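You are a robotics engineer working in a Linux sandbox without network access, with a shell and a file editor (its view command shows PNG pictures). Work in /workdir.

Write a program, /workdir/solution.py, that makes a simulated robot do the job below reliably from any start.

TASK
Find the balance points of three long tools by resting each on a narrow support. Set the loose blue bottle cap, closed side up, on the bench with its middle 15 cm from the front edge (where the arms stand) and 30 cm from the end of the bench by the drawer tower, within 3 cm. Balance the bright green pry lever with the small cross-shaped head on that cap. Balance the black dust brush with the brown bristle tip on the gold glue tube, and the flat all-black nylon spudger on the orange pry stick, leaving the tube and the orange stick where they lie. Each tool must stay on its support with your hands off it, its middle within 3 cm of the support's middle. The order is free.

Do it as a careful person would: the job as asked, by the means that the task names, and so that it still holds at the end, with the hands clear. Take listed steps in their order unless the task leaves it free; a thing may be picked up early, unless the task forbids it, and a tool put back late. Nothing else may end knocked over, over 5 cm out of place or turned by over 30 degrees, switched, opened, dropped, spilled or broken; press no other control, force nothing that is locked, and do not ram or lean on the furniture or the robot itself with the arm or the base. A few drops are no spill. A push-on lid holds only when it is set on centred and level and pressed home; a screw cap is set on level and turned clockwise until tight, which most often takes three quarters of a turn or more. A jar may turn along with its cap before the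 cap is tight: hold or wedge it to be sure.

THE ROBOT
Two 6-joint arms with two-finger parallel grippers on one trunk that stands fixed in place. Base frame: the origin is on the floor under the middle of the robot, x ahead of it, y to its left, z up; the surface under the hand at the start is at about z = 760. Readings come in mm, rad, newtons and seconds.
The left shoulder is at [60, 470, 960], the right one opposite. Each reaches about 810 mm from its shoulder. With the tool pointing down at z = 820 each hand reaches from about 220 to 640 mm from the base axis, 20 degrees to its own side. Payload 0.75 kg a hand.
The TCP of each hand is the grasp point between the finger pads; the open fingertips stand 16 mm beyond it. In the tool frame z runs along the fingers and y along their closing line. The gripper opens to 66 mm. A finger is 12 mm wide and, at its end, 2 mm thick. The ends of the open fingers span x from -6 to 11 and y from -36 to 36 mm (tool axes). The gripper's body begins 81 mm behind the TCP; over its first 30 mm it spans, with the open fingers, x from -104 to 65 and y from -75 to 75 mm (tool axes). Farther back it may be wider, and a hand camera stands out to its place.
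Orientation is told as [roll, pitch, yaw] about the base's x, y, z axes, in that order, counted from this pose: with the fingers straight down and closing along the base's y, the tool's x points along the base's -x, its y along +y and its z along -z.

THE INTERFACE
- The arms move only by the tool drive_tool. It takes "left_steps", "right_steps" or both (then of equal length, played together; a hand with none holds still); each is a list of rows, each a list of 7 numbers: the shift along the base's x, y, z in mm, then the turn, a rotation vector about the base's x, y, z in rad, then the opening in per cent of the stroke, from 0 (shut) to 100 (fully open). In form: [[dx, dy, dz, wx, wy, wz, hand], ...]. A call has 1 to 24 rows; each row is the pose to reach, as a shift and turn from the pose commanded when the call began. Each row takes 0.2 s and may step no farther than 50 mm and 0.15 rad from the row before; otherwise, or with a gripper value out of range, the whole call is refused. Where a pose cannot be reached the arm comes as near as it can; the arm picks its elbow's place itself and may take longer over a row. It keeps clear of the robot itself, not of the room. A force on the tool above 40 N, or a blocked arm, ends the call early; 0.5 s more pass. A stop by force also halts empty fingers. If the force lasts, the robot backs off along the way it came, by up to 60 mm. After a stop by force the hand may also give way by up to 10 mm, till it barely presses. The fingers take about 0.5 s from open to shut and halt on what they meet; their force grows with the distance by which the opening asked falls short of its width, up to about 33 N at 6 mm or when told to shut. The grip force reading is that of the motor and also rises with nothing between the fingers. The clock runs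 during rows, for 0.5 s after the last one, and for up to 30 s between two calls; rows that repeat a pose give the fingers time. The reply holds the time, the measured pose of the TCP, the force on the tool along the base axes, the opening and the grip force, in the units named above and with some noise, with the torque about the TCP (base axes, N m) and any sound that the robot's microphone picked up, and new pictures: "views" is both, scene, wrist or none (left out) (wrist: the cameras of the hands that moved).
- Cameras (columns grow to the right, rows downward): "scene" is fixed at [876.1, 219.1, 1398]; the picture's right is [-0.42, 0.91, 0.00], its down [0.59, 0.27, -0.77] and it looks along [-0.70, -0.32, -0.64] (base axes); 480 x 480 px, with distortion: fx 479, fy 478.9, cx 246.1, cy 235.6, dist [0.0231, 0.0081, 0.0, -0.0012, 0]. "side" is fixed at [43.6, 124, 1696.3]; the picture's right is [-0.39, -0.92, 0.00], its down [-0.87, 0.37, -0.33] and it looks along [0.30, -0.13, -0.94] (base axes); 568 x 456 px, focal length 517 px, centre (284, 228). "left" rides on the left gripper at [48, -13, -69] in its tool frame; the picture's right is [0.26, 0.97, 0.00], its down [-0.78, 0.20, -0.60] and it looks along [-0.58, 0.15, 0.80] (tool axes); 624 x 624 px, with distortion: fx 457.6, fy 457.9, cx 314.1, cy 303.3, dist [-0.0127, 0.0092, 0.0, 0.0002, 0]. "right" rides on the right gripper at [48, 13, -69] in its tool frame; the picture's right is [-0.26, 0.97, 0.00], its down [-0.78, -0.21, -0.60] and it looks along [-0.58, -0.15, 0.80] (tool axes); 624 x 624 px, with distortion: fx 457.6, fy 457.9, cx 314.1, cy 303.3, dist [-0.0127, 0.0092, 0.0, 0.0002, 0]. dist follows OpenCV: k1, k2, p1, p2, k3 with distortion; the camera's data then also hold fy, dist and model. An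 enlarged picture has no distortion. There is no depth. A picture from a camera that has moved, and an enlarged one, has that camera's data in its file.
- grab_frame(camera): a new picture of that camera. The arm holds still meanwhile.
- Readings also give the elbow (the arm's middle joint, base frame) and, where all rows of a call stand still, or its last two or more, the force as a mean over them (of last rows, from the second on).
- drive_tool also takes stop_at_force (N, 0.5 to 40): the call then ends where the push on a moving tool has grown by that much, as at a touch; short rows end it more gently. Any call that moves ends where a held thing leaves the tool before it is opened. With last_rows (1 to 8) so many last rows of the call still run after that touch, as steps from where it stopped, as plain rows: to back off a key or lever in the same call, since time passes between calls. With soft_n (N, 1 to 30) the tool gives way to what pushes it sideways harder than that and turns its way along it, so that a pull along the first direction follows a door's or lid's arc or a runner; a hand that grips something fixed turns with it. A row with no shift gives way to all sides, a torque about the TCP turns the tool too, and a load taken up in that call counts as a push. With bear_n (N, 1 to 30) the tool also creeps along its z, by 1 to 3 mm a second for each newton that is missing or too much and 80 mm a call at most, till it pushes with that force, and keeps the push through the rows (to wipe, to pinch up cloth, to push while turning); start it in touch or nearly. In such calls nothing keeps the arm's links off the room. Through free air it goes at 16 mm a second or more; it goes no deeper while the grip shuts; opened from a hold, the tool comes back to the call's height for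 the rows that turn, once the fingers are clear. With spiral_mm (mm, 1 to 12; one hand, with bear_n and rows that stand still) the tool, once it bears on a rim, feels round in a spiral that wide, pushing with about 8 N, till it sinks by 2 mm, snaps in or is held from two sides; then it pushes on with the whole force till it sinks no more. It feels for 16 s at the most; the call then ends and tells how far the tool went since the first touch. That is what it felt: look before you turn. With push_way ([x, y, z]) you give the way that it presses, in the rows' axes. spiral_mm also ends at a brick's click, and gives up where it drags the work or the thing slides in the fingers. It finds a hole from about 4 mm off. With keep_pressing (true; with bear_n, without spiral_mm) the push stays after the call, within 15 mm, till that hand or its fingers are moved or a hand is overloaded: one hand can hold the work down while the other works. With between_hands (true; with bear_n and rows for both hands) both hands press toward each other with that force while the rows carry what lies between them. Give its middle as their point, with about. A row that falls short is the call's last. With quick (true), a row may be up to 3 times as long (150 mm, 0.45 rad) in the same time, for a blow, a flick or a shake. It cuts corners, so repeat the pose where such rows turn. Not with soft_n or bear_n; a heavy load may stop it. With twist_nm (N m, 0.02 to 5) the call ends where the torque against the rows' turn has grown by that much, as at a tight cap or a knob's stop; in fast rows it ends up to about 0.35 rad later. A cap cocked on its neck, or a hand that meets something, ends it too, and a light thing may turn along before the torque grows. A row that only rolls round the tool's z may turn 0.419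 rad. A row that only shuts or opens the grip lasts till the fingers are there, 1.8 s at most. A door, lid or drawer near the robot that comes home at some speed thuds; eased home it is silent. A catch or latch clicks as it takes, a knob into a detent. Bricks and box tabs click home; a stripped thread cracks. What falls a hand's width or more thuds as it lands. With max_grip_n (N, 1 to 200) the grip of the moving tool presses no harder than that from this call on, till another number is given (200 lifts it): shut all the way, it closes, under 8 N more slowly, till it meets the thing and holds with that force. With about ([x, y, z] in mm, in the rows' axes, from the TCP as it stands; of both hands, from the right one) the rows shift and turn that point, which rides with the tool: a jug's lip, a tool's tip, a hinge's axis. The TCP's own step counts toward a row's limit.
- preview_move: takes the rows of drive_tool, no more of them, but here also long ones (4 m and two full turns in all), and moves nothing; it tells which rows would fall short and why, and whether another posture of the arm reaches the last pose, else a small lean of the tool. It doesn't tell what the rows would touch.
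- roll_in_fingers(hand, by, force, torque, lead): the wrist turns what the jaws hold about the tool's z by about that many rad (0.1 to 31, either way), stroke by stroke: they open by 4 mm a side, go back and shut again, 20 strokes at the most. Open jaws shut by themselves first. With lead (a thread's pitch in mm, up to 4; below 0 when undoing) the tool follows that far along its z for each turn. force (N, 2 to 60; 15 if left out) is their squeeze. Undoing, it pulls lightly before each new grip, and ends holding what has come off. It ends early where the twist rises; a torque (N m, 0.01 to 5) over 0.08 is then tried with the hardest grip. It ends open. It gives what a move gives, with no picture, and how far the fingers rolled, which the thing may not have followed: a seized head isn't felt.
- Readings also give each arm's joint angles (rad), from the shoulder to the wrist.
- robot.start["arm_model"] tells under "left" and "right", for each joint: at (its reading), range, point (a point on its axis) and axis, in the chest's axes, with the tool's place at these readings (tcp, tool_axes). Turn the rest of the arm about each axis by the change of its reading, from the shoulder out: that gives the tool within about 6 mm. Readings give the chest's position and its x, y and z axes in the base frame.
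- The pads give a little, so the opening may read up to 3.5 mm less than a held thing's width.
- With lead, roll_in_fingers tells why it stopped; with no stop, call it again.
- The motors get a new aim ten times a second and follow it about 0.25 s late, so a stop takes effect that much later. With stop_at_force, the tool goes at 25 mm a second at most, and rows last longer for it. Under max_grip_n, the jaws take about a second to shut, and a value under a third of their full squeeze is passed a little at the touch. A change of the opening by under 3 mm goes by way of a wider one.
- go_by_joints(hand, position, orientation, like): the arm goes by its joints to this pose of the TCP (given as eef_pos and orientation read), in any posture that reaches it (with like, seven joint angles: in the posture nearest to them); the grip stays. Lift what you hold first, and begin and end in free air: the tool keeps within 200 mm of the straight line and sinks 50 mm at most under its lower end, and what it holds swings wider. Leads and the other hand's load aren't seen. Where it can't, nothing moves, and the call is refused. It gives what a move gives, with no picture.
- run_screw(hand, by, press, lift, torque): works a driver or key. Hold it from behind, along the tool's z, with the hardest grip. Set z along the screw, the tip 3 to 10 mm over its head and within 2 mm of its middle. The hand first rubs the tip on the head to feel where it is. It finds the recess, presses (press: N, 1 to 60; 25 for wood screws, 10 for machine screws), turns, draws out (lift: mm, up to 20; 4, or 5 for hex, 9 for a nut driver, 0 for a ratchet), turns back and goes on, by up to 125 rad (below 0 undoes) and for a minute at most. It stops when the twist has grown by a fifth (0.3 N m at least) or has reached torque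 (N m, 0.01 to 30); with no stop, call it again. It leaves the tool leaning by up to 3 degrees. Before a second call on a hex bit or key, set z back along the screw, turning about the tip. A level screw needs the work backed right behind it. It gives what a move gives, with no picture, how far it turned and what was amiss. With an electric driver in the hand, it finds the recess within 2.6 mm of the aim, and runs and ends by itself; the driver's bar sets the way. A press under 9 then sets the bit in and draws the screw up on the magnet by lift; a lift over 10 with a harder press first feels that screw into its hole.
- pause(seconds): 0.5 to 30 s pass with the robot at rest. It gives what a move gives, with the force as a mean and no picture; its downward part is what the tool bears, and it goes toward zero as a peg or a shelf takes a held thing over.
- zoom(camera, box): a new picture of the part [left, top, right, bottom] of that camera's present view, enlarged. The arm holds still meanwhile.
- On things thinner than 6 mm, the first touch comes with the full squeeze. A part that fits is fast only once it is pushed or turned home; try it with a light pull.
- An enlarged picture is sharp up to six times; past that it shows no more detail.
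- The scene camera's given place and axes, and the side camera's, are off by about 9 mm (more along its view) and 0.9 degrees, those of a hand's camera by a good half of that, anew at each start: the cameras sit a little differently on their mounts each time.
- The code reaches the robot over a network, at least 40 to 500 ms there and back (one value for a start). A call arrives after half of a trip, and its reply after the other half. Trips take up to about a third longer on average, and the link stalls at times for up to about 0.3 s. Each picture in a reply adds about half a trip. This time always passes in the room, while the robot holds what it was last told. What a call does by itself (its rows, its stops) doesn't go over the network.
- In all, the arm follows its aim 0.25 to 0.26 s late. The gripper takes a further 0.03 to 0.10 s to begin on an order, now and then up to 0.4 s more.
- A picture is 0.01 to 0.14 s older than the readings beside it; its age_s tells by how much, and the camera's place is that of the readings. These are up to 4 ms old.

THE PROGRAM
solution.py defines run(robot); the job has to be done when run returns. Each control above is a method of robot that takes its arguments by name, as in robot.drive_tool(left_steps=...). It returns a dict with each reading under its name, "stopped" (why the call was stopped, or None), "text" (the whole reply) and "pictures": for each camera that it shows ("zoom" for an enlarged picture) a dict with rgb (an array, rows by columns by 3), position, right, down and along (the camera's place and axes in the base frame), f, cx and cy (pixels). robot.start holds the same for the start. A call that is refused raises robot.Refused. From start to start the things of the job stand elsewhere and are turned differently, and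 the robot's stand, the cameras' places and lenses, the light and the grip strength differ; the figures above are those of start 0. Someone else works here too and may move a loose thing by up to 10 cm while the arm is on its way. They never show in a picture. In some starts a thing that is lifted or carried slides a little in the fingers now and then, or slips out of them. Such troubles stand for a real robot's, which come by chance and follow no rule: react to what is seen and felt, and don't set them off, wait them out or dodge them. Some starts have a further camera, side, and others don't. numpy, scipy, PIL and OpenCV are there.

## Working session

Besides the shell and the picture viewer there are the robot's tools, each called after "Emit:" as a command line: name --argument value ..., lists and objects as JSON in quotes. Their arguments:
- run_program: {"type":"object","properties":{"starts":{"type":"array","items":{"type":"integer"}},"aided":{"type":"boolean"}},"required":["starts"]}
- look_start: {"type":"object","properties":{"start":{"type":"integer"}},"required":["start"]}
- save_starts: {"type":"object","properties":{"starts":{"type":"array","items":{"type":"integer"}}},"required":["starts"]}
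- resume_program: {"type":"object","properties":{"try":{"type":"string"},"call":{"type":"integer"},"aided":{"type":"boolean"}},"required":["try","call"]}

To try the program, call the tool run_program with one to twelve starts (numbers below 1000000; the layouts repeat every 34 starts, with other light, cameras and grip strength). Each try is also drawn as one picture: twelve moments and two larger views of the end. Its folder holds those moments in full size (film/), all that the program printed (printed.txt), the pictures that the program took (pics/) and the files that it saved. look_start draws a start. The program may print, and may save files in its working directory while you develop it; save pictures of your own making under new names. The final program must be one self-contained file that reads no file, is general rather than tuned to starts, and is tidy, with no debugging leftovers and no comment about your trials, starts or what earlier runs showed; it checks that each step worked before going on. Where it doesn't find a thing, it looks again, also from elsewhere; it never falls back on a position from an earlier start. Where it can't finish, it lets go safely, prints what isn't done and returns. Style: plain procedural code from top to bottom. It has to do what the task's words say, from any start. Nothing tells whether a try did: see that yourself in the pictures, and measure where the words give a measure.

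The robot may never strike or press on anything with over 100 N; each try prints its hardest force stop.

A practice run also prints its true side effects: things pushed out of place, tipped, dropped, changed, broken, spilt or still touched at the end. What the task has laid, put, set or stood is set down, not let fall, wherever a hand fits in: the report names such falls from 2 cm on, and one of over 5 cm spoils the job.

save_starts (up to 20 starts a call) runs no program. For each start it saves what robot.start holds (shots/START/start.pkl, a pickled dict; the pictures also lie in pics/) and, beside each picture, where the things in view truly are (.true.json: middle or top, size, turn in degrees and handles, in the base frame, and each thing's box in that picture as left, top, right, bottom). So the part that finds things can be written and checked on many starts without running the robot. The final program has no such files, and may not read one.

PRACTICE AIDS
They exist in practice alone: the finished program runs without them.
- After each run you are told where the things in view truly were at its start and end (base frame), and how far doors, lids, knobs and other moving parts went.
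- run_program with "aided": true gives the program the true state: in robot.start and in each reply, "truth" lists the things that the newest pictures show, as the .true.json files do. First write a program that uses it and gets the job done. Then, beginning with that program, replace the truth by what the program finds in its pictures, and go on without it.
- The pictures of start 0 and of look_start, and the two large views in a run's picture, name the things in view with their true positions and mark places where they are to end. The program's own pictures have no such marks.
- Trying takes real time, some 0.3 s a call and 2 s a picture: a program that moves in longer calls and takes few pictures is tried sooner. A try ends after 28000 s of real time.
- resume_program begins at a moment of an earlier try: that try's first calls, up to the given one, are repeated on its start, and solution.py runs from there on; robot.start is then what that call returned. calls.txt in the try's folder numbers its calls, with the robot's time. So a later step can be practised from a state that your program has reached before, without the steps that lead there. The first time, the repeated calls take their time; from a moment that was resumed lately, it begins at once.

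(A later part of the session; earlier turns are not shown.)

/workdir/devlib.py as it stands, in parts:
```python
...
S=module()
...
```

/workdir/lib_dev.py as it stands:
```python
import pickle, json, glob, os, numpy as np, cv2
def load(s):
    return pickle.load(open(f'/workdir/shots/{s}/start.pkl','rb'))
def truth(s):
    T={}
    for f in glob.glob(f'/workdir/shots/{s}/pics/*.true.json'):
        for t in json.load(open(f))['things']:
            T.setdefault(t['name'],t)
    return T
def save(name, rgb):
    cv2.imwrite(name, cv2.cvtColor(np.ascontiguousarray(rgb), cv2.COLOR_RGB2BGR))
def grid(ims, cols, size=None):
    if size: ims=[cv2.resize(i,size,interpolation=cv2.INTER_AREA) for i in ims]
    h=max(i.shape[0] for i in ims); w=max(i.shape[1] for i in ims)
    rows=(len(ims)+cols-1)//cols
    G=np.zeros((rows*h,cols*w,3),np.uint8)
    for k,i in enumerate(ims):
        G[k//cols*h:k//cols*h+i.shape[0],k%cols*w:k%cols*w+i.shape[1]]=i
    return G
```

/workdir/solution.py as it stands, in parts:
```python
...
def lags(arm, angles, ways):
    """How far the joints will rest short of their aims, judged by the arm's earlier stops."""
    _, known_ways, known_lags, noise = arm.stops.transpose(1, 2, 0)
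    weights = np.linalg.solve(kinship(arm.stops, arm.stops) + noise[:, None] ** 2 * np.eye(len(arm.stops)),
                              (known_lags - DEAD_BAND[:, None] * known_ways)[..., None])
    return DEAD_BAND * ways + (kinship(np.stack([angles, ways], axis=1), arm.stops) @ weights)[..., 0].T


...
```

Emit:
run_program --starts '[205,207,209,212,215,219,222,228]'

```text
start 205: the program ran to its end; ended at 589 s after 206 calls; force stops 0; side effects: none; picture: runs/025_start205/film.png
truly, at the start (base frame, mm): bottle cap middle [470.0, -210.0, 768.0], turned -90.0 degrees; repair bench top [410.0, 310.0, 760.0], turned -90.0 degrees; pry lever middle [422.0, -325.0, 762.0], turned -90.0 degrees; dust brush middle [431.0, -16.0, 764.0], turned -90.0 degrees; glue tube middle [391.0, -93.0, 769.0], turned 0.0 degrees; nylon spudger middle [308.0, 132.0, 762.0], turned -90.0 degrees; pry stick middle [312.0, 256.0, 761.0], turned 81.0 degrees; glue cap middle [391.0, -52.0, 769.0], turned 0.0 degrees; screw dish middle [515.0, 75.0, 767.0], turned -90.0 degrees; charger switch middle [564.0, -216.0, 783.0], turned to -12.0 degrees (shut -12.0, open 12.0); temperature dial middle [613.0, -28.0, 790.0], turned to 0.0 degrees (shut 0.0, open 120.0); screen cloth middle [569.0, -327.0, 763.0], its own corners [[496.0, -268.0, 763.0], [511.0, -395.0, 765.0], [639.0, -385.0, 763.0], [623.0, -258.0, 763.0]], 100% lying open; battery charger middle [640.0, -190.0, 787.0], turned -93.0 degrees; warming plate switch middle [622.0, -65.0, 791.0], turned to -12.0 degrees (shut -12.0, open 12.0); battery clip middle [672.0, -192.0, 813.0], turned to -0.0 degrees (shut 0.0, open 100.0); water bottle middle [562.0, -453.0, 844.0], turned 162.0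 degrees
truly, at the end (base frame, mm): bottle cap middle [362.0, -198.0, 768.0], turned -30.0 degrees; repair bench top [410.0, 310.0, 760.0], turned -90.0 degrees; pry lever middle [364.0, -201.0, 778.0], turned -151.0 degrees; dust brush middle [394.0, -109.0, 772.0], turned 117.0 degrees; glue tube middle [392.0, -92.0, 769.0], turned 0.0 degrees; nylon spudger middle [312.0, 261.0, 765.0], turned 171.0 degrees; pry stick middle [312.0, 256.0, 761.0], turned 81.0 degrees; water bottle middle [562.0, -453.0, 844.0], turned 162.0 degrees; screen cloth middle [569.0, -327.0, 763.0], its own corners [[496.0, -268.0, 763.0], [511.0, -395.0, 765.0], [639.0, -385.0, 763.0], [623.0, -258.0, 763.0]], 100% lying open; charger switch middle [564.0, -216.0, 783.0], turned to -12.0 degrees (shut -12.0, open 12.0); glue cap middle [392.0, -51.0, 769.0], turned 0.0 degrees
truly, parts that move: charger switch turns from -12 (shut) to 12 (open) degrees: -12 at the start, -12 to -12 on the way, -12 at the end; temperature dial turns from 0 (shut) to 120 (open) degrees: 0 at the start, 0 to 0 on the way, 0 at the end; warming plate switch turns from -12 (shut) to 12 (open) degrees: -12 at the start, -12 to -12 on the way, -12 at the end; battery clip turns from 0 (shut) to 100 (open) degrees: -0 at the start, -0 to -0 on the way, -0 at the end; wallet flap turns from 178 (shut) to 0 (open) degrees: 0 at the start, 0 to 0 on the way, 0 at the end; start key slides from 0 (shut) to 2 (open) mm: -0 at the start, -0 to -0 on the way, -0 at the end; plus contact pin slides from 0 (shut) to 1 (open) mm: -0 at the start, -0 to -0 on the way, -0 at the end; bath lid turns from 0 (shut) to 100 (open) degrees: -0 at the start, -0 to -0 on the way, -0 at the end
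cap: the cap isn't where it was
lever: the lever isn't where it was

start 207: the program ran to its end; ended at 550 s after 207 calls; force stops 0; side effects: none; picture: runs/025_start207/film.png
truly, at the start (base frame, mm): bottle cap middle [520.0, -160.0, 768.0], turned -90.0 degrees; repair bench top [460.0, 360.0, 760.0], turned -90.0 degrees; pry lever middle [388.0, -261.0, 762.0], turned -90.0 degrees; dust brush middle [521.0, 49.0, 764.0], turned -90.0 degrees; glue tube middle [441.0, -43.0, 769.0], turned 0.0 degrees; nylon spudger middle [435.0, 197.0, 762.0], turned -90.0 degrees; pry stick middle [458.0, 329.0, 761.0], turned 149.0 degrees; glue cap middle [441.0, -2.0, 769.0], turned 0.0 degrees; charger switch middle [614.0, -166.0, 783.0], turned to -12.0 degrees (shut -12.0, open 12.0); water bottle middle [576.0, -399.0, 844.0], turned -175.0 degrees; screw dish middle [565.0, 125.0, 767.0], turned -90.0 degrees; screen cloth middle [619.0, -277.0, 763.0], its own corners [[546.0, -218.0, 763.0], [561.0, -345.0, 765.0], [689.0, -335.0, 763.0], [673.0, -208.0, 763.0]], 100% lying open; battery charger middle [690.0, -140.0, 787.0], turned -93.0 degrees; warming plate switch middle [672.0, -15.0, 791.0], turned to -12.0 degrees (shut -12.0, open 12.0); temperature dial middle [663.0, 22.0, 790.0], turned to 0.0 degrees (shut 0.0, open 120.0)
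truly, at the end (base frame, mm): bottle cap middle [412.0, -151.0, 768.0], turned -80.0 degrees; repair bench top [460.0, 360.0, 760.0], turned -90.0 degrees; pry lever middle [409.0, -147.0, 778.0], turned -93.0 degrees; dust brush middle [434.0, -58.0, 772.0], turned -117.0 degrees; glue tube middle [442.0, -43.0, 769.0], turned 0.0 degrees; nylon spudger middle [454.0, 330.0, 765.0], turned -103.0 degrees; pry stick middle [458.0, 329.0, 761.0], turned 149.0 degrees; water bottle middle [576.0, -399.0, 844.0], turned -175.0 degrees; screen cloth middle [619.0, -277.0, 763.0], its own corners [[546.0, -218.0, 763.0], [561.0, -345.0, 765.0], [689.0, -335.0, 763.0], [673.0, -208.0, 763.0]], 100% lying open
truly, parts that move: charger switch turns from -12 (shut) to 12 (open) degrees: -12 at the start, -12 to -12 on the way, -12 at the end; warming plate switch turns from -12 (shut) to 12 (open) degrees: -12 at the start, -12 to -12 on the way, -12 at the end; temperature dial turns from 0 (shut) to 120 (open) degrees: 0 at the start, 0 to 0 on the way, 0 at the end; battery clip turns from 0 (shut) to 100 (open) degrees: -0 at the start, -0 to -0 on the way, -0 at the end; wallet flap turns from 178 (shut) to 0 (open) degrees: 0 at the start, 0 to 0 on the way, 0 at the end; start key slides from 0 (shut) to 2 (open) mm: -0 at the start, -0 to -0 on the way, -0 at the end; bath lid turns from 0 (shut) to 100 (open) degrees: -0 at the start, -0 to -0 on the way, -0 at the end
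brush: the brush isn't where it was
cap: slipped
lever: the lever isn't where it was

start 209: the program ran to its end; ended at 594 s after 193 calls; force stops 0; side effects: none; picture: runs/025_start209/film.png
truly, at the start (base frame, mm): bottle cap middle [520.0, -210.0, 768.0], turned -90.0 degrees; repair bench top [460.0, 310.0, 760.0], turned -90.0 degrees; pry lever middle [407.0, -354.0, 762.0], turned -90.0 degrees; dust brush middle [476.0, -2.0, 764.0], turned -90.0 degrees; glue tube middle [441.0, -93.0, 769.0], turned 0.0 degrees; nylon spudger middle [407.0, 218.0, 762.0], turned -90.0 degrees; pry stick middle [474.0, 139.0, 761.0], turned 35.0 degrees; glue cap middle [441.0, -52.0, 769.0], turned 0.0 degrees; charger switch middle [614.0, -216.0, 783.0], turned to -12.0 degrees (shut -12.0, open 12.0); water bottle middle [615.0, -457.0, 844.0], turned -20.0 degrees; screen cloth middle [619.0, -327.0, 763.0], its own corners [[546.0, -268.0, 763.0], [561.0, -395.0, 765.0], [689.0, -385.0, 763.0], [673.0, -258.0, 763.0]], 100% lying open; screw dish middle [565.0, 75.0, 767.0], turned -90.0 degrees; battery charger middle [690.0, -190.0, 787.0], turned -93.0 degrees; battery clip middle [722.0, -192.0, 813.0], turned to -0.0 degrees (shut 0.0, open 100.0); warming plate switch middle [672.0, -65.0, 791.0], turned to -12.0 degrees (shut -12.0, open 12.0); temperature dial middle [663.0, -28.0, 790.0], turned to 0.0 degrees (shut 0.0, open 120.0)
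truly, at the end (base frame, mm): bottle cap middle [410.0, -200.0, 768.0], turned -83.0 degrees; repair bench top [460.0, 310.0, 760.0], turned -90.0 degrees; pry lever middle [425.0, -200.0, 778.0], turned -94.0 degrees; dust brush middle [436.0, -108.0, 773.0], turned -117.0 degrees; glue tube middle [441.0, -93.0, 769.0], turned 0.0 degrees; nylon spudger middle [471.0, 135.0, 765.0], turned -37.0 degrees; pry stick middle [474.0, 139.0, 761.0], turned 34.0 degrees; water bottle middle [615.0, -457.0, 844.0], turned -20.0 degrees; screen cloth middle [619.0, -327.0, 763.0], its own corners [[546.0, -268.0, 763.0], [561.0, -395.0, 765.0], [689.0, -385.0, 763.0], [673.0, -258.0, 763.0]], 100% lying open; charger switch middle [614.0, -216.0, 783.0], turned to -12.0 degrees (shut -12.0, open 12.0); glue cap middle [441.0, -52.0, 769.0], turned 0.0 degrees
truly, parts that move: charger switch turns from -12 (shut) to 12 (open) degrees: -12 at the start, -12 to -12 on the way, -12 at the end; battery clip turns from 0 (shut) to 100 (open) degrees: -0 at the start, -0 to -0 on the way, -0 at the end; warming plate switch turns from -12 (shut) to 12 (open) degrees: -12 at the start, -12 to -12 on the way, -12 at the end; temperature dial turns from 0 (shut) to 120 (open) degrees: 0 at the start, 0 to 0 on the way, 0 at the end; wallet flap turns from 178 (shut) to 0 (open) degrees: 0 at the start, 0 to 0 on the way, 0 at the end; start key slides from 0 (shut) to 2 (open) mm: -0 at the start, -0 to -0 on the way, -0 at the end; bath lid turns from 0 (shut) to 100 (open) degrees: -0 at the start, -0 to -0 on the way, -0 at the end
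brush: the brush isn't where it was
spudger: slipped
lever: slipped

start 212: the program ran to its end; ended at 525 s after 184 calls; force stops 0; side effects: none; picture: runs/025_start212/film.png
truly, at the start (base frame, mm): bottle cap middle [520.0, -60.0, 768.0], turned -90.0 degrees; repair bench top [460.0, 460.0, 760.0], turned -90.0 degrees; pry lever middle [294.0, -173.0, 762.0], turned -90.0 degrees; dust brush middle [462.0, 128.0, 764.0], turned -90.0 degrees; glue tube middle [441.0, 57.0, 769.0], turned 0.0 degrees; nylon spudger middle [378.0, 191.0, 762.0], turned -90.0 degrees; pry stick middle [352.0, 297.0, 761.0], turned 176.0 degrees; glue cap middle [441.0, 98.0, 769.0], turned 0.0 degrees; screw dish middle [565.0, 225.0, 767.0], turned -90.0 degrees; temperature dial middle [663.0, 122.0, 790.0], turned to 0.0 degrees (shut 0.0, open 120.0); warming plate switch middle [672.0, 85.0, 791.0], turned to -12.0 degrees (shut -12.0, open 12.0); charger switch middle [614.0, -66.0, 783.0], turned to -12.0 degrees (shut -12.0, open 12.0); battery charger middle [690.0, -40.0, 787.0], turned -93.0 degrees; battery clip middle [722.0, -42.0, 813.0], turned to -0.0 degrees (shut 0.0, open 100.0); warming plate middle [780.0, 140.0, 795.0], turned -88.0 degrees
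truly, at the end (base frame, mm): bottle cap middle [400.0, -55.0, 768.0], turned -88.0 degrees; repair bench top [460.0, 460.0, 760.0], turned -90.0 degrees; pry lever middle [404.0, -58.0, 778.0], turned -119.0 degrees; dust brush middle [444.0, 41.0, 772.0], turned 117.0 degrees; glue tube middle [441.0, 58.0, 769.0], turned 0.0 degrees; nylon spudger middle [347.0, 296.0, 765.0], turned -94.0 degrees; pry stick middle [352.0, 297.0, 761.0], turned 176.0 degrees; water bottle middle [624.0, -292.0, 844.0], turned -34.0 degrees; screw dish middle [565.0, 225.0, 767.0], turned -90.0 degrees; glue cap middle [441.0, 99.0, 769.0], turned 0.0 degrees
truly, parts that move: temperature dial turns from 0 (shut) to 120 (open) degrees: 0 at the start, 0 to 0 on the way, 0 at the end; warming plate switch turns from -12 (shut) to 12 (open) degrees: -12 at the start, -12 to -12 on the way, -12 at the end; charger switch turns from -12 (shut) to 12 (open) degrees: -12 at the start, -12 to -12 on the way, -12 at the end; battery clip turns from 0 (shut) to 100 (open) degrees: -0 at the start, -0 to -0 on the way, -0 at the end; start key slides from 0 (shut) to 2 (open) mm: -0 at the start, -0 to -0 on the way, -0 at the end

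start 215: the program ran to its end; ended at 527 s after 178 calls; force stops 0; side effects: none; picture: runs/025_start215/film.png
truly, at the start (base frame, mm): bottle cap middle [470.0, -210.0, 768.0], turned -90.0 degrees; repair bench top [410.0, 310.0, 760.0], turned -90.0 degrees; pry lever middle [247.0, -333.0, 762.0], turned -90.0 degrees; dust brush middle [339.0, 107.0, 764.0], turned -90.0 degrees; glue tube middle [391.0, -93.0, 769.0], turned 0.0 degrees; nylon spudger middle [363.0, 68.0, 762.0], turned -90.0 degrees; pry stick middle [398.0, 297.0, 761.0], turned 103.0 degrees; charger switch middle [564.0, -216.0, 783.0], turned to -12.0 degrees (shut -12.0, open 12.0); screen cloth middle [569.0, -327.0, 763.0], its own corners [[496.0, -268.0, 763.0], [511.0, -395.0, 765.0], [639.0, -385.0, 763.0], [623.0, -258.0, 763.0]], 100% lying open; water bottle middle [522.0, -458.0, 844.0], turned -113.0 degrees; battery charger middle [640.0, -190.0, 787.0], turned -93.0 degrees; glue cap middle [391.0, -52.0, 769.0], turned 0.0 degrees; battery clip middle [672.0, -192.0, 813.0], turned to -0.0 degrees (shut 0.0, open 100.0); screw dish middle [515.0, 75.0, 767.0], turned -90.0 degrees; warming plate switch middle [622.0, -65.0, 791.0], turned to -12.0 degrees (shut -12.0, open 12.0); temperature dial middle [613.0, -28.0, 790.0], turned to 0.0 degrees (shut 0.0, open 120.0)
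truly, at the end (base frame, mm): bottle cap middle [363.0, -202.0, 768.0], turned -83.0 degrees; repair bench top [410.0, 310.0, 760.0], turned -90.0 degrees; pry lever middle [357.0, -202.0, 778.0], turned -94.0 degrees; dust brush middle [385.0, -107.0, 773.0], turned -119.0 degrees; glue tube middle [391.0, -93.0, 769.0], turned 0.0 degrees; nylon spudger middle [396.0, 303.0, 765.0], turned -167.0 degrees; pry stick middle [398.0, 297.0, 761.0], turned 103.0 degrees; water bottle middle [522.0, -458.0, 844.0], turned -113.0 degrees; screen cloth middle [569.0, -327.0, 763.0], its own corners [[496.0, -268.0, 763.0], [511.0, -395.0, 765.0], [639.0, -385.0, 763.0], [623.0, -258.0, 763.0]], 100% lying open; charger switch middle [564.0, -216.0, 783.0], turned to -12.0 degrees (shut -12.0, open 12.0); glue cap middle [391.0, -52.0, 769.0], turned 0.0 degrees
truly, parts that move: charger switch turns from -12 (shut) to 12 (open) degrees: -12 at the start, -12 to -12 on the way, -12 at the end; battery clip turns from 0 (shut) to 100 (open) degrees: -0 at the start, -0 to -0 on the way, -0 at the end; warming plate switch turns from -12 (shut) to 12 (open) degrees: -12 at the start, -12 to -12 on the way, -12 at the end; temperature dial turns from 0 (shut) to 120 (open) degrees: 0 at the start, 0 to 0 on the way, 0 at the end; wallet flap turns from 178 (shut) to 0 (open) degrees: 0 at the start, 0 to 0 on the way, 0 at the end; start key slides from 0 (shut) to 2 (open) mm: -0 at the start, -0 to -0 on the way, -0 at the end
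brush: slipped
spudger: the spudger isn't where it was
cap: slipped
lever: slipped

start 219: the program ran to its end; ended at 683 s after 195 calls; force stops 0; side effects: none; picture: runs/025_start219/film.png
truly, at the start (base frame, mm): bottle cap middle [520.0, -160.0, 768.0], turned -90.0 degrees; repair bench top [460.0, 360.0, 760.0], turned -90.0 degrees; pry lever middle [386.0, -362.0, 762.0], turned -90.0 degrees; dust brush middle [399.0, 46.0, 764.0], turned -90.0 degrees; glue tube middle [441.0, -43.0, 769.0], turned 0.0 degrees; nylon spudger middle [339.0, 110.0, 762.0], turned -90.0 degrees; pry stick middle [423.0, 175.0, 761.0], turned -78.0 degrees; glue cap middle [441.0, -2.0, 769.0], turned 0.0 degrees; screw dish middle [565.0, 125.0, 767.0], turned -90.0 degrees; charger switch middle [614.0, -166.0, 783.0], turned to -12.0 degrees (shut -12.0, open 12.0); temperature dial middle [663.0, 22.0, 790.0], turned to 0.0 degrees (shut 0.0, open 120.0); water bottle middle [579.0, -403.0, 844.0], turned -129.0 degrees; warming plate switch middle [672.0, -15.0, 791.0], turned to -12.0 degrees (shut -12.0, open 12.0); screen cloth middle [619.0, -277.0, 763.0], its own corners [[546.0, -218.0, 763.0], [561.0, -345.0, 765.0], [689.0, -335.0, 763.0], [673.0, -208.0, 763.0]], 100% lying open
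truly, at the end (base frame, mm): bottle cap middle [413.0, -146.0, 768.0], turned -42.0 degrees; repair bench top [460.0, 360.0, 760.0], turned -90.0 degrees; pry lever middle [414.0, -148.0, 778.0], turned -126.0 degrees; dust brush middle [435.0, -56.0, 773.0], turned -118.0 degrees; glue tube middle [441.0, -43.0, 769.0], turned 0.0 degrees; nylon spudger middle [421.0, 181.0, 765.0], turned -168.0 degrees; pry stick middle [423.0, 175.0, 761.0], turned -78.0 degrees; water bottle middle [579.0, -403.0, 844.0], turned -129.0 degrees; screen cloth middle [619.0, -277.0, 763.0], its own corners [[546.0, -218.0, 763.0], [561.0, -345.0, 765.0], [689.0, -335.0, 763.0], [673.0, -208.0, 763.0]], 100% lying open
truly, parts that move: charger switch turns from -12 (shut) to 12 (open) degrees: -12 at the start, -12 to -12 on the way, -12 at the end; temperature dial turns from 0 (shut) to 120 (open) degrees: 0 at the start, 0 to 0 on the way, 0 at the end; warming plate switch turns from -12 (shut) to 12 (open) degrees: -12 at the start, -12 to -12 on the way, -12 at the end; battery clip turns from 0 (shut) to 100 (open) degrees: -0 at the start, -0 to -0 on the way, -0 at the end; start key slides from 0 (shut) to 2 (open) mm: -0 at the start, -0 to -0 on the way, -0 at the end
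brush: the brush isn't where it was
spudger: the spudger isn't where it was
cap: slipped

start 222: the program ran to its end; ended at 588 s after 216 calls; force stops 0; side effects: none; picture: runs/025_start222/film.png
truly, at the start (base frame, mm): bottle cap middle [520.0, -160.0, 768.0], turned -90.0 degrees; repair bench top [460.0, 360.0, 760.0], turned -90.0 degrees; pry lever middle [465.0, -297.0, 762.0], turned -90.0 degrees; dust brush middle [422.0, 89.0, 764.0], turned -90.0 degrees; glue tube middle [441.0, -43.0, 769.0], turned 0.0 degrees; nylon spudger middle [316.0, 25.0, 762.0], turned -90.0 degrees; pry stick middle [403.0, 205.0, 761.0], turned -167.0 degrees; glue cap middle [441.0, -2.0, 769.0], turned 0.0 degrees; screw dish middle [565.0, 125.0, 767.0], turned -90.0 degrees; water bottle middle [579.0, -406.0, 844.0], turned -13.0 degrees; charger switch middle [614.0, -166.0, 783.0], turned to -12.0 degrees (shut -12.0, open 12.0); screen cloth middle [619.0, -277.0, 763.0], its own corners [[546.0, -218.0, 763.0], [561.0, -345.0, 765.0], [689.0, -335.0, 763.0], [673.0, -208.0, 763.0]], 100% lying open; temperature dial middle [663.0, 22.0, 790.0], turned to 0.0 degrees (shut 0.0, open 120.0); warming plate switch middle [672.0, -15.0, 791.0], turned to -12.0 degrees (shut -12.0, open 12.0); battery charger middle [690.0, -140.0, 787.0], turned -93.0 degrees; battery clip middle [722.0, -142.0, 813.0], turned to -0.0 degrees (shut 0.0, open 100.0)
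truly, at the end (base frame, mm): bottle cap middle [413.0, -150.0, 768.0], turned -59.0 degrees; repair bench top [460.0, 360.0, 760.0], turned -90.0 degrees; pry lever middle [413.0, -148.0, 778.0], turned -86.0 degrees; dust brush middle [446.0, -59.0, 772.0], turned 117.0 degrees; glue tube middle [442.0, -42.0, 769.0], turned 1.0 degrees; nylon spudger middle [398.0, 203.0, 765.0], turned -77.0 degrees; pry stick middle [403.0, 205.0, 761.0], turned -167.0 degrees; water bottle middle [579.0, -406.0, 844.0], turned -13.0 degrees; screen cloth middle [619.0, -277.0, 763.0], its own corners [[546.0, -218.0, 763.0], [561.0, -345.0, 765.0], [689.0, -335.0, 763.0], [673.0, -208.0, 763.0]], 100% lying open
truly, parts that move: charger switch turns from -12 (shut) to 12 (open) degrees: -12 at the start, -12 to -12 on the way, -12 at the end; temperature dial turns from 0 (shut) to 120 (open) degrees: 0 at the start, 0 to 0 on the way, 0 at the end; warming plate switch turns from -12 (shut) to 12 (open) degrees: -12 at the start, -12 to -12 on the way, -12 at the end; battery clip turns from 0 (shut) to 100 (open) degrees: -0 at the start, -0 to -0 on the way, -0 at the end; wallet flap turns from 178 (shut) to 0 (open) degrees: 0 at the start, 0 to 0 on the way, 0 at the end; start key slides from 0 (shut) to 2 (open) mm: -0 at the start, -0 to -0 on the way, -0 at the end
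cap: the cap isn't where it was
cap: slipped
lever: slipped

start 228: the program ran to its end; ended at 600 s after 201 calls; force stops 0; side effects: none; picture: runs/025_start228/film.png
truly, at the start (base frame, mm): bottle cap middle [520.0, -160.0, 768.0], turned -90.0 degrees; repair bench top [460.0, 360.0, 760.0], turned -90.0 degrees; pry lever middle [364.0, -279.0, 762.0], turned -90.0 degrees; dust brush middle [325.0, 94.0, 764.0], turned -90.0 degrees; glue tube middle [441.0, -43.0, 769.0], turned 0.0 degrees; nylon spudger middle [330.0, 195.0, 762.0], turned -90.0 degrees; pry stick middle [328.0, 298.0, 761.0], turned -147.0 degrees; glue cap middle [441.0, -2.0, 769.0], turned 0.0 degrees; charger switch middle [614.0, -166.0, 783.0], turned to -12.0 degrees (shut -12.0, open 12.0); screen cloth middle [619.0, -277.0, 763.0], its own corners [[546.0, -218.0, 763.0], [561.0, -345.0, 765.0], [689.0, -335.0, 763.0], [673.0, -208.0, 763.0]], 100% lying open; water bottle middle [604.0, -399.0, 844.0], turned -42.0 degrees; battery charger middle [690.0, -140.0, 787.0], turned -93.0 degrees; warming plate switch middle [672.0, -15.0, 791.0], turned to -12.0 degrees (shut -12.0, open 12.0); battery clip middle [722.0, -142.0, 813.0], turned to -0.0 degrees (shut 0.0, open 100.0); screw dish middle [565.0, 125.0, 767.0], turned -90.0 degrees; temperature dial middle [663.0, 22.0, 790.0], turned to 0.0 degrees (shut 0.0, open 120.0)
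truly, at the end (base frame, mm): bottle cap middle [413.0, -148.0, 768.0], turned -81.0 degrees; repair bench top [460.0, 360.0, 760.0], turned -90.0 degrees; pry lever middle [416.0, -145.0, 778.0], turned -72.0 degrees; dust brush middle [435.0, -57.0, 773.0], turned -118.0 degrees; glue tube middle [441.0, -43.0, 769.0], turned 0.0 degrees; nylon spudger middle [322.0, 295.0, 765.0], turned -56.0 degrees; pry stick middle [328.0, 298.0, 761.0], turned -147.0 degrees; water bottle middle [604.0, -399.0, 844.0], turned -42.0 degrees; screen cloth middle [619.0, -277.0, 763.0], its own corners [[546.0, -218.0, 763.0], [561.0, -345.0, 765.0], [689.0, -335.0, 763.0], [673.0, -208.0, 763.0]], 100% lying open
truly, parts that move: charger switch turns from -12 (shut) to 12 (open) degrees: -12 at the start, -12 to -12 on the way, -12 at the end; warming plate switch turns from -12 (shut) to 12 (open) degrees: -12 at the start, -12 to -12 on the way, -12 at the end; battery clip turns from 0 (shut) to 100 (open) degrees: -0 at the start, -0 to -0 on the way, -0 at the end; temperature dial turns from 0 (shut) to 120 (open) degrees: 0 at the start, 0 to 0 on the way, 0 at the end; wallet flap turns from 178 (shut) to 0 (open) degrees: 0 at the start, 0 to 0 on the way, 0 at the end; start key slides from 0 (shut) to 2 (open) mm: -0 at the start, -0 to -0 on the way, -0 at the end
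brush: the brush isn't where it was
cap: slipped
lever: the lever isn't where it was
lever: slipped
```

```bash
cd /workdir; for d in runs/025_*; do echo "== $d lost=$(grep -c LOST $d/trace.txt)"; grep -E "FAULT|TROUBLE|NUDGE|STOPPED|None|^rough|^grip|still.* 0\.[01]" $d/trace.txt | tail -n +8 | sed -e 's/\[.*//' -e 's/FAULT /!/' -e 's/TROUBLE /T:/' | tr '\n' ';' | tr -s ' ' | cut -c1-900; echo; done
```

```text
== runs/025_start205 lost=0
 still brush 0.38 ; still brush 0.39 ;grip brush 6.7 ;!slide brush -9.5; still brush 0.48 ; still brush 0.47 ;grip brush 6.2 ; still tube 0.26 ; still brush 0.58 ;grip brush 6.1 ; still brush 0.45 ; still brush 0.49 ;grip brush 6.2 ; still tube 0.31 ; still spudger 0.73 ; still spudger 0.63 ;grip spudger 6.1 ; still stick 0.67 ;!move cap ; still cap 0.45 ; still cap 0.46 ;grip cap 30.6 ; still cap 0.05 ;T:the cap isn't where it was; still cap 0.45 ; still cap 0.46 ;grip cap 30.4 ;!move lever ; still lever 0.61 ; still lever 0.65 ;grip lever 5.9 ; still lever 0.05 ;T:the lever isn't where it was; still lever 0.55 ; still lever 0.64 ;grip lever 6.1 ; still cap 0.46 ;

== runs/025_start207 lost=0
!move brush ; still brush 0.46 ; still brush 0.45 ;grip brush 6.1 ;!support tube ; still brush 0.10 ;T:the brush isn't where it was; still brush 0.42 ; still brush 0.38 ;grip brush 5.8 ; still brush 0.46 ; still brush 0.45 ;grip brush 6.7 ; still tube 0.27 ;!support stick ; still spudger 0.78 ; still spudger 0.73 ;grip spudger 5.5 ; still stick 0.11 ;NUDGE spudger 5.0; still spudger 0.74 ; still spudger 0.70 ;grip spudger 6.1 ; still stick 0.64 ; still cap 0.46 ; still cap 0.47 ;grip cap 30.4 ;!slip cap ;T:slipped; still cap 0.23 ; still cap 0.21 ;grip cap 30.7 ;!move lever ; still lever 0.64 ; still lever 0.66 ;grip lever 5.8 ; still lever 0.06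 ;T:the lever isn't where it was; still lever 0.60 ; still lever 0.69 ;grip lever 6.1 ;!slide lever 5.2; still cap 0.29 ;

== runs/025_start209 lost=0
!move brush ; still brush 0.42 ; still brush 0.32 ;grip brush 6.1 ;!support tube ; still brush 0.09 ;T:the brush isn't where it was; still brush 0.44 ;grip brush 6.4 ; still brush 0.50 ; still brush 0.45 ;grip brush 7.0 ; still tube 0.27 ; still spudger 0.78 ; still spudger 0.74 ;grip spudger 5.8 ;!slip spudger ;T:slipped; still spudger 0.77 ; still spudger 0.75 ;grip spudger 5.8 ;!slide spudger 7.1; still stick 0.31 ; still spudger 0.58 ;grip spudger 5.4 ; still stick 0.39 ; still cap 0.46 ; still cap 0.47 ;grip cap 30.7 ; still lever 0.65 ; still lever 0.70 ;grip lever 6.1 ;!slip lever ;T:slipped; still lever 0.65 ; still lever 0.68 ;grip lever 6.1 ;!slide lever -10.8; still cap 0.54 ;

== runs/025_start212 lost=0
 still brush 0.44 ; still brush 0.40 ;grip brush 5.4 ; still brush 0.50 ; still brush 0.46 ;grip brush 7.0 ;!slide brush -6.6; still tube 0.22 ; still brush 0.50 ;grip brush 5.7 ; still brush 0.43 ; still brush 0.40 ;grip brush 5.9 ; still tube 0.29 ; still spudger 0.38 ; still spudger 0.43 ;grip spudger 6.2 ; still stick 0.62 ; still cap 0.46 ; still cap 0.45 ;grip cap 30.5 ;!slide cap 9.7; still lever 0.60 ; still lever 0.69 ;grip lever 6.2 ; still cap 0.53 ;

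== runs/025_start215 lost=0
 still brush 0.33 ; still brush 0.32 ;grip brush 6.2 ;!slip brush ;T:slipped; still brush 0.36 ; still brush 0.37 ;grip brush 6.6 ; still brush 0.48 ; still brush 0.43 ;grip brush 6.6 ; still tube 0.24 ;!move spudger ; still spudger 0.44 ; still spudger 0.47 ;grip spudger 5.5 ; still spudger 0.07 ;T:the spudger isn't where it was; still spudger 0.37 ; still spudger 0.46 ;grip spudger 6.2 ; still stick 0.63 ; still cap 0.48 ; still cap 0.48 ;grip cap 30.4 ;!slip cap ;T:slipped; still lever 0.62 ; still lever 0.69 ;grip lever 6.2 ;!slip lever ;T:slipped; still lever 0.63 ; still lever 0.69 ;grip lever 6.2 ;!slide lever 5.9; still cap 0.23 ;

== runs/025_start219 lost=0
!move brush ; still brush 0.44 ; still brush 0.34 ;grip brush 5.2 ; still brush 0.11 ;T:the brush isn't where it was; still brush 0.41 ; still brush 0.38 ;grip brush 5.2 ; still brush 0.43 ; still brush 0.36 ;grip brush 7.0 ; still tube 0.29 ;!move spudger ; still spudger 0.41 ; still spudger 0.40 ;grip spudger 6.2 ;!support stick ; still spudger 0.08 ;T:the spudger isn't where it was; still spudger 0.32 ; still spudger 0.39 ;grip spudger 6.2 ; still stick 0.56 ; still cap 0.46 ; still cap 0.44 ;grip cap 30.7 ;!slip cap ;T:slipped; still cap 0.20 ; still cap 0.22 ;grip cap 30.7 ; still lever 0.63 ; still lever 0.70 ;grip lever 6.0 ; still cap 0.29 ;

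== runs/025_start222 lost=0
 still brush 0.44 ; still brush 0.40 ;grip brush 5.6 ; still brush 0.47 ; still brush 0.46 ;grip brush 6.3 ;!slide brush -6.1; still tube 0.26 ; still brush 0.51 ; still brush 0.49 ;grip brush 5.5 ; still brush 0.45 ; still brush 0.49 ;grip brush 6.9 ; still tube 0.30 ; still spudger 0.42 ; still spudger 0.45 ;grip spudger 6.2 ; still stick 0.61 ;!move cap ; still cap 0.47 ; still cap 0.45 ;grip cap 31.1 ; still cap 0.08 ;T:the cap isn't where it was; still cap 0.37 ; still cap 0.38 ;grip cap 30.9 ;!slip cap ;T:slipped; still cap 0.21 ; still cap 0.16 ;grip cap 30.7 ;!slide cap 4.1; still lever 0.61 ; still lever 0.68 ;grip lever 6.2 ;!slip lever ;T:slipped; still lever 0.61 ; still lever 0.59 ;grip lever 6.3 ; still cap 0.33 ;

== runs/025_start228 lost=0
!move brush ; still brush 0.51 ; still brush 0.42 ;grip brush 6.4 ; still brush 0.07 ;T:the brush isn't where it was; still brush 0.45 ; still brush 0.46 ;grip brush 5.8 ; still brush 0.40 ; still brush 0.43 ;grip brush 6.4 ; still tube 0.26 ; still spudger 0.74 ; still spudger 0.68 ;grip spudger 6.1 ; still stick 0.59 ; still cap 0.43 ; still cap 0.43 ;grip cap 30.7 ;!slip cap ;T:slipped; still cap 0.23 ; still cap 0.20 ;grip cap 30.7 ;!move lever ; still lever 0.56 ; still lever 0.66 ;grip lever 6.1 ; still lever 0.07 ;T:the lever isn't where it was; still lever 0.61 ; still lever 0.67 ;grip lever 6.4 ;!slip lever ;T:slipped; still lever 0.59 ; still lever 0.69 ;grip lever 6.1 ; still cap 0.23 ;
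```

```bash
cd /workdir; grep -A14 "FAULT slip cap" runs/025_start222/trace.txt | cut -c1-170; awk 'length>120 && !/TRACE/ {print FILENAME":"FNR": "length}' src/[a-g]_*.py; python -c "import pyflakes" ; python -c "import pycodestyle"; grep -h STOPPED runs/*/trace.txt | cut -c1-220 | sort | uniq | head
```

```text
FAULT slip cap [510.7, -67.7, 807.4]
TROUBLE slipped
 see 85 right ok aim [496.0, -118.8, 124.8] err [-4.0, 1.8, -2.4] [-0.3, 0.9, 0.5] shift [-1.4, -0.1, -0.6] [0.3, 0.2, 3.1] w 65.9 F [-15.8, -14.3, -4.3]
 see 86 right ok aim [417.6, -88.7, 124.8] err [1.1, -0.8, -0.2] [-0.1, -0.1, 0.2] shift [-1.6, -0.3, -0.8] [0.2, 0.2, 3.0] w 65.9 F [12.1, 13.6, 0.0]
close cap 0.22 ([505.8, -69.9, 16.0], 33.8, 'tilt', 0.0)
plan cap 0.70 right [505.8, -69.9, 772.5] [ 1.2 -0.3  0. ] hold [-1.0, 0.0, -3.4] end [413.3, -151.4, 768.0] [ 1.31 -0.3   0.  ]
plan cap 0.70 right [505.8, -69.9, 772.5] [ 1.2 -0.3  0. ] hold [-1.0, 0.0, -3.4] end [413.3, -151.4, 768.0] [ 1.31 -0.3   0.  ]
 see 87 right ok aim [505.8, -69.9, 57.5] err [3.7, -2.4, 0.5] [0.3, -0.8, -0.3] shift [0.8, -3.4, -0.0] [0.3, -0.4, 2.7] w 54.0 F [7.6, 4.7, 3.2]
  still cap 0.21 [1.9, -1.9, 0.0] shown 1.00
 see 88 right ok aim [505.8, -69.9, 32.5] err [0.8, -1.4, -1.3] [0.0, -0.2, 0.3] shift [1.2, -3.5, -0.2] [0.4, -0.5, 2.8] w 54.0 F [8.8, 5.5, 2.0]
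  still cap 0.16 [1.2, -2.5, 0.0] shown 1.00
 see 89 right ok aim [505.8, -69.9, 12.0] err [0.0, -0.3, 0.8] [0.0, -0.1, -0.1] shift [1.3, -3.6, -0.0] [0.3, -0.5, 2.7] w 54.0 F [-3.6, -2.6, 2.9]
grip cap 30.7 [505.3, -70.4, 772.7]
FAULT slide cap 4.1
 see 90 right ok aim [505.3, -70.4, 42.1] err [0.2, -0.3, -0.2] [-0.1, 0.0, 0.0] shift [1.3, -3.4, 0.3] [0.3, -0.4, 2.8] w 30.7 F [7.7, 6.1, -3.9]
src/b_arm.py:105: 129
src/d_things.py:54: 121
src/d_things.py:246: 121
src/e_look.py:11: 130
src/e_look.py:94: 124
src/e_look.py:111: 122
src/e_look.py:168: 121
src/f_handle.py:34: 124
src/f_handle.py:88: 125
src/f_handle.py:91: 125
src/f_handle.py:123: 128
src/f_handle.py:220: 121
src/g_main.py:47: 121
STOPPED 84.7 stopped in row 2 (right hand): the held thing left the tool; the commanded pose is now the measured one
STOPPED 882.7 stopped in row 1 (left hand): the force on the tool passed its limit at 40 N (the readings are from after the stop); the commanded pose is now the measured one
STOPPED time_s: 71.8
STOPPED time_s: 73.6Traceback (most recent call last):
  File "<string>", line 1, in <module>
    import pyflakes
ModuleNotFoundError: No module named 'pyflakes'
Traceback (most recent call last):
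  File "<string>", line 1, in <module>
    import pycodestyle
ModuleNotFoundError: No module named 'pycodestyle'
```

```bash
cd /workdir; f=$(grep -l "held thing left" runs/*/trace.txt); echo $f; for x in $f; do grep -B6 -A8 "held thing left" $x | cut -c1-170; done; grep -B2 -A7 "STOPPED" runs/023_start140/trace.txt | cut -c1-170
```

```text
runs/022_start114/trace.txt
  still brush 0.38 [-0.0, -0.1, 0.0] shown 0.31
 see 5 right ok aim [346.7, 3.5, 11.0] err [-1.4, 0.2, 4.5] [0.3, -0.2, 0.0] shift [0.2, -3.0, -7.6] [-5.9, -4.2, 4.4] w 19.2 F [1.3, 3.2, 2.4]
  still brush 0.42 [-0.0, -0.2, 0.0] shown 0.22
 see 6 right ok aim [346.7, 3.5, -0.5] err [0.4, 0.4, 3.9] [0.4, -0.2, -0.1] shift [-0.3, -3.0, -7.2] [-5.8, -4.4, 4.5] w 19.2 F [-12.5, -17.6, 2.7]
 see 7 right ok aim [346.7, 3.5, -1.0] err [0.1, -0.2, 3.6] [0.2, -0.0, -0.0] shift [-0.2, -2.9, -7.2] [-5.7, -4.4, 4.6] w 19.2 F [-11.2, -16.3, 1.4]
 see 8 right ok aim [346.7, 3.5, -1.0] err [0.1, -0.2, 4.0] [0.1, -0.1, -0.0] shift [-0.3, -3.0, -7.2] [-5.7, -4.5, 4.5] w 19.2 F [-11.1, -18.2, 1.7]
STOPPED 84.7 stopped in row 2 (right hand): the held thing left the tool; the commanded pose is now the measured one
grip brush 0.0 [348.8, 5.0, 766.9]
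TROUBLE the jaws missed the brush
 see 9 right ok aim [260.3, 37.3, 151.8] err [-0.7, 1.8, -6.9] [0.2, -0.6, -0.5] shift [-2.4, -3.5, -19.2] [-5.5, -4.6, 4.2] w 66.0 F [10.3, 14.5, -1.0]
 see 10 right ok aim [259.7, -46.7, 151.8] err [1.3, 1.9, 3.0] [0.3, 0.3, 0.4] shift [-3.6, -3.1, -18.0] [-5.8, -3.8, 5.1] w 66.0 F [3.2, 5.8, -5.4]
close brush 0.35 ([321.5, 5.0, 4.6], -1.9, 'tilt', -0.1)
 see 11 right ok aim [262.2, -70.1, 116.3] err [12.6, 2.8, 18.8] [0.9, -1.8, -0.9] shift [5.5, -1.4, -9.2] [-5.6, -4.7, 4.1] w 66.0 F [-6.0, -11.1, -2.8]
 see 12 right ok aim [346.2, -71.0, 116.3] err [-4.5, -0.9, 8.1] [-0.1, 0.3, 0.1] shift [1.9, -1.7, -9.0] [-6.2, -4.0, 3.8] w 66.0 F [-5.2, -4.7, -0.3]
close tube 0.21 ([388.7, -85.3, 9.0], 89.3, 'tilt', 0.0)
grip brush 15.6 [504.4, 305.8, 765.1]
TROUBLE the jaws missed the brush
STOPPED 882.7 stopped in row 1 (left hand): the force on the tool passed its limit at 40 N (the readings are from after the stop); the commanded pose is now the measured 
TEXT 885.0 stops so far: 1, the hardest at 40 N
TEXT 887.1 stops so far: 1, the hardest at 40 N
TEXT 892.8 stops so far: 1, the hardest at 40 N
TEXT 896.6 stops so far: 1, the hardest at 40 N
 see 199 left ok aim [443.4, 211.5, 148.6] err [3.8, -6.1, 4.2] [0.5, -2.2, 0.1] shift [6.7, -4.4, 6.7] [-1.8, 0.3, 3.3] w 65.5 F [4.9, -2.4, -1.4]
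TEXT 899.0 stops so far: 1, the hardest at 40 N
 see 200 left ok aim [527.3, 209.2, 148.6] err [2.3, 2.1, -2.6] [-0.1, 0.0, 0.1] shift [8.7, -3.5, 6.6] [-1.8, 0.2, 3.2] w 65.5 F [-18.7, 8.7, -2.5]
```

```bash
cd /workdir; grep -n -A4 'if reply\["stopped"\]:' runs/022_start114/solution.py | head -24; cat > t48.py <<'E'
from devlib import *
import sys
for run,side,view in (('022_start114','right',9),('023_start140','left',199)):
    L=pickle.load(open(f'runs/{run}/log.pkl','rb'))
    M=[m for m in L['moves'] if m['side']==side]
    arm=types.SimpleNamespace(stops=np.zeros((0,4,6)))
    print(run)
    n=0
    for m in M:
        steps=np.diff(m['path'],axis=0); count=len(steps); ways=np.clip(steps*count/0.0015,-1,1)
        lag=m['aims'][-1]-m['q']
        if len(arm.stops):
            pred=S.lags(arm,m['q'][None],ways[-1:])[0]; sag=S.lags(arm,m['q'][None],0*ways[-1:])[0]
        else: pred=sag=0*lag
        if view-4<=m['view']<view+8: print(m['view'],m['learn'],'resid',(m['jac']@(lag-pred))[:3],'sag',(m['jac']@sag)[:3])
        if m['learn'] and m['view']<view:
            unsure=(np.abs(ways[-1])<1)|((ways[0]!=ways[-1])&(np.abs(steps[-1])<0.006))
            noise=0.002+0.015*np.abs(steps[-1])+S.DEAD_BAND*unsure
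            arm.stops=np.r_[arm.stops[-149:],[[m['q'],ways[-1],lag,noise]]]
    del L
E
python t48.py
```

```text
171:        if reply["stopped"]:
172-            arm.command = forward(arm, arm.q + lags(arm, arm.q[None], np.zeros((1, 6)))[0])[:2]
173-            arm.stops = arm.stops[:0]
174-            if "force" in reply["stopped"] and arm.q[2] < 1.0:
175-                arm.bend += 10.0
--
215:    if reply["stopped"]:
216-        raise RuntimeError("the %s arm was stopped: %s" % (arm.side, reply["stopped"]))
217-    TRACE("move", arm, path, aims[:-1], aims[-1], learn)
218-    if learn:
219-        unsure = (np.abs(ways[-1]) < 1) | ((ways[0] != ways[-1]) & (np.abs(steps[-1]) < 0.006))
022_start114
5 True resid [ 0.85 -0.17 -3.8 ] sag [ 1.45  3.8  11.3 ]
6 False resid [-0.79 -0.29 -3.34] sag [ 1.94  4.3  10.33]
7 False resid [ 0.08  0.41 -3.44] sag [ 1.91  4.31 10.35]
8 False resid [-0.08  0.19 -3.82] sag [ 1.87  4.23 10.33]
9 False resid [-1.62 -0.57 -4.46] sag [ 1.06  3.34 10.22]
9 True resid [-2.85 -1.23 -7.85] sag [-0.28  1.83  9.15]
9 True resid [-1.09 -1.78 -4.53] sag [0.02 1.04 8.44]
10 True resid [-3.53 -2.26 -4.2 ] sag [0.77 1.82 5.1 ]
11 True resid [-2.76 -0.99 -9.74] sag [0.43 2.   5.11]
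12 True resid [  0.12  -0.05 -11.4 ] sag [0.55 1.97 6.75]
13 True resid [-1.42 -0.65 -9.13] sag [0.05 1.7  8.99]
13 True resid [ -1.14  -2.08 -12.58] sag [ 1.26  3.17 10.73]
14 True resid [-1.17 -1.36 -9.89] sag [1.48 3.63 9.39]
15 False resid [ -1.47  -1.71 -10.86] sag [ 1.92  4.26 10.24]
16 False resid [ -1.81  -1.81 -13.12] sag [ 1.74  4.06 10.2 ]
023_start140
195 False resid [ -3.51   1.32 -10.1 ] sag [ 5.92 -4.57  4.03]
196 False resid [ -2.76   1.06 -13.92] sag [ 5.65 -4.41  3.92]
197 False resid [ -2.83   0.85 -14.87] sag [ 5.55 -4.35  3.91]
198 False resid [ -3.61   1.19 -15.2 ] sag [ 6.01 -4.51  4.07]
199 False resid [0.61 0.19 3.06] sag [ 6.27 -4.22  3.66]
199 True resid [ 4.65 -1.42  3.01] sag [ 2.55 -1.57  0.43]
199 True resid [ 0.4  -1.78  2.03] sag [ 2.15 -2.73  2.13]
200 True resid [-0.14 -1.87  2.46] sag [ 2.13 -2.37  6.41]
201 True resid [ 2.12 -1.71  2.97] sag [ 2.05 -2.18  7.55]
202 True resid [ 1.97 -4.27  3.25] sag [ 1.27 -2.7   1.93]
203 True resid [ 1.2  -3.61  1.13] sag [ 2.36 -0.9  -5.55]
205 True resid [ 2.51 -4.54  9.13] sag [ 1.77 -1.27 -2.27]
205 True resid [ 4.57 -3.07  6.91] sag [ 2.36 -1.71 -0.39]
206 True resid [ 4.37 -3.09  6.73] sag [ 3.34 -1.92  0.23]
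```

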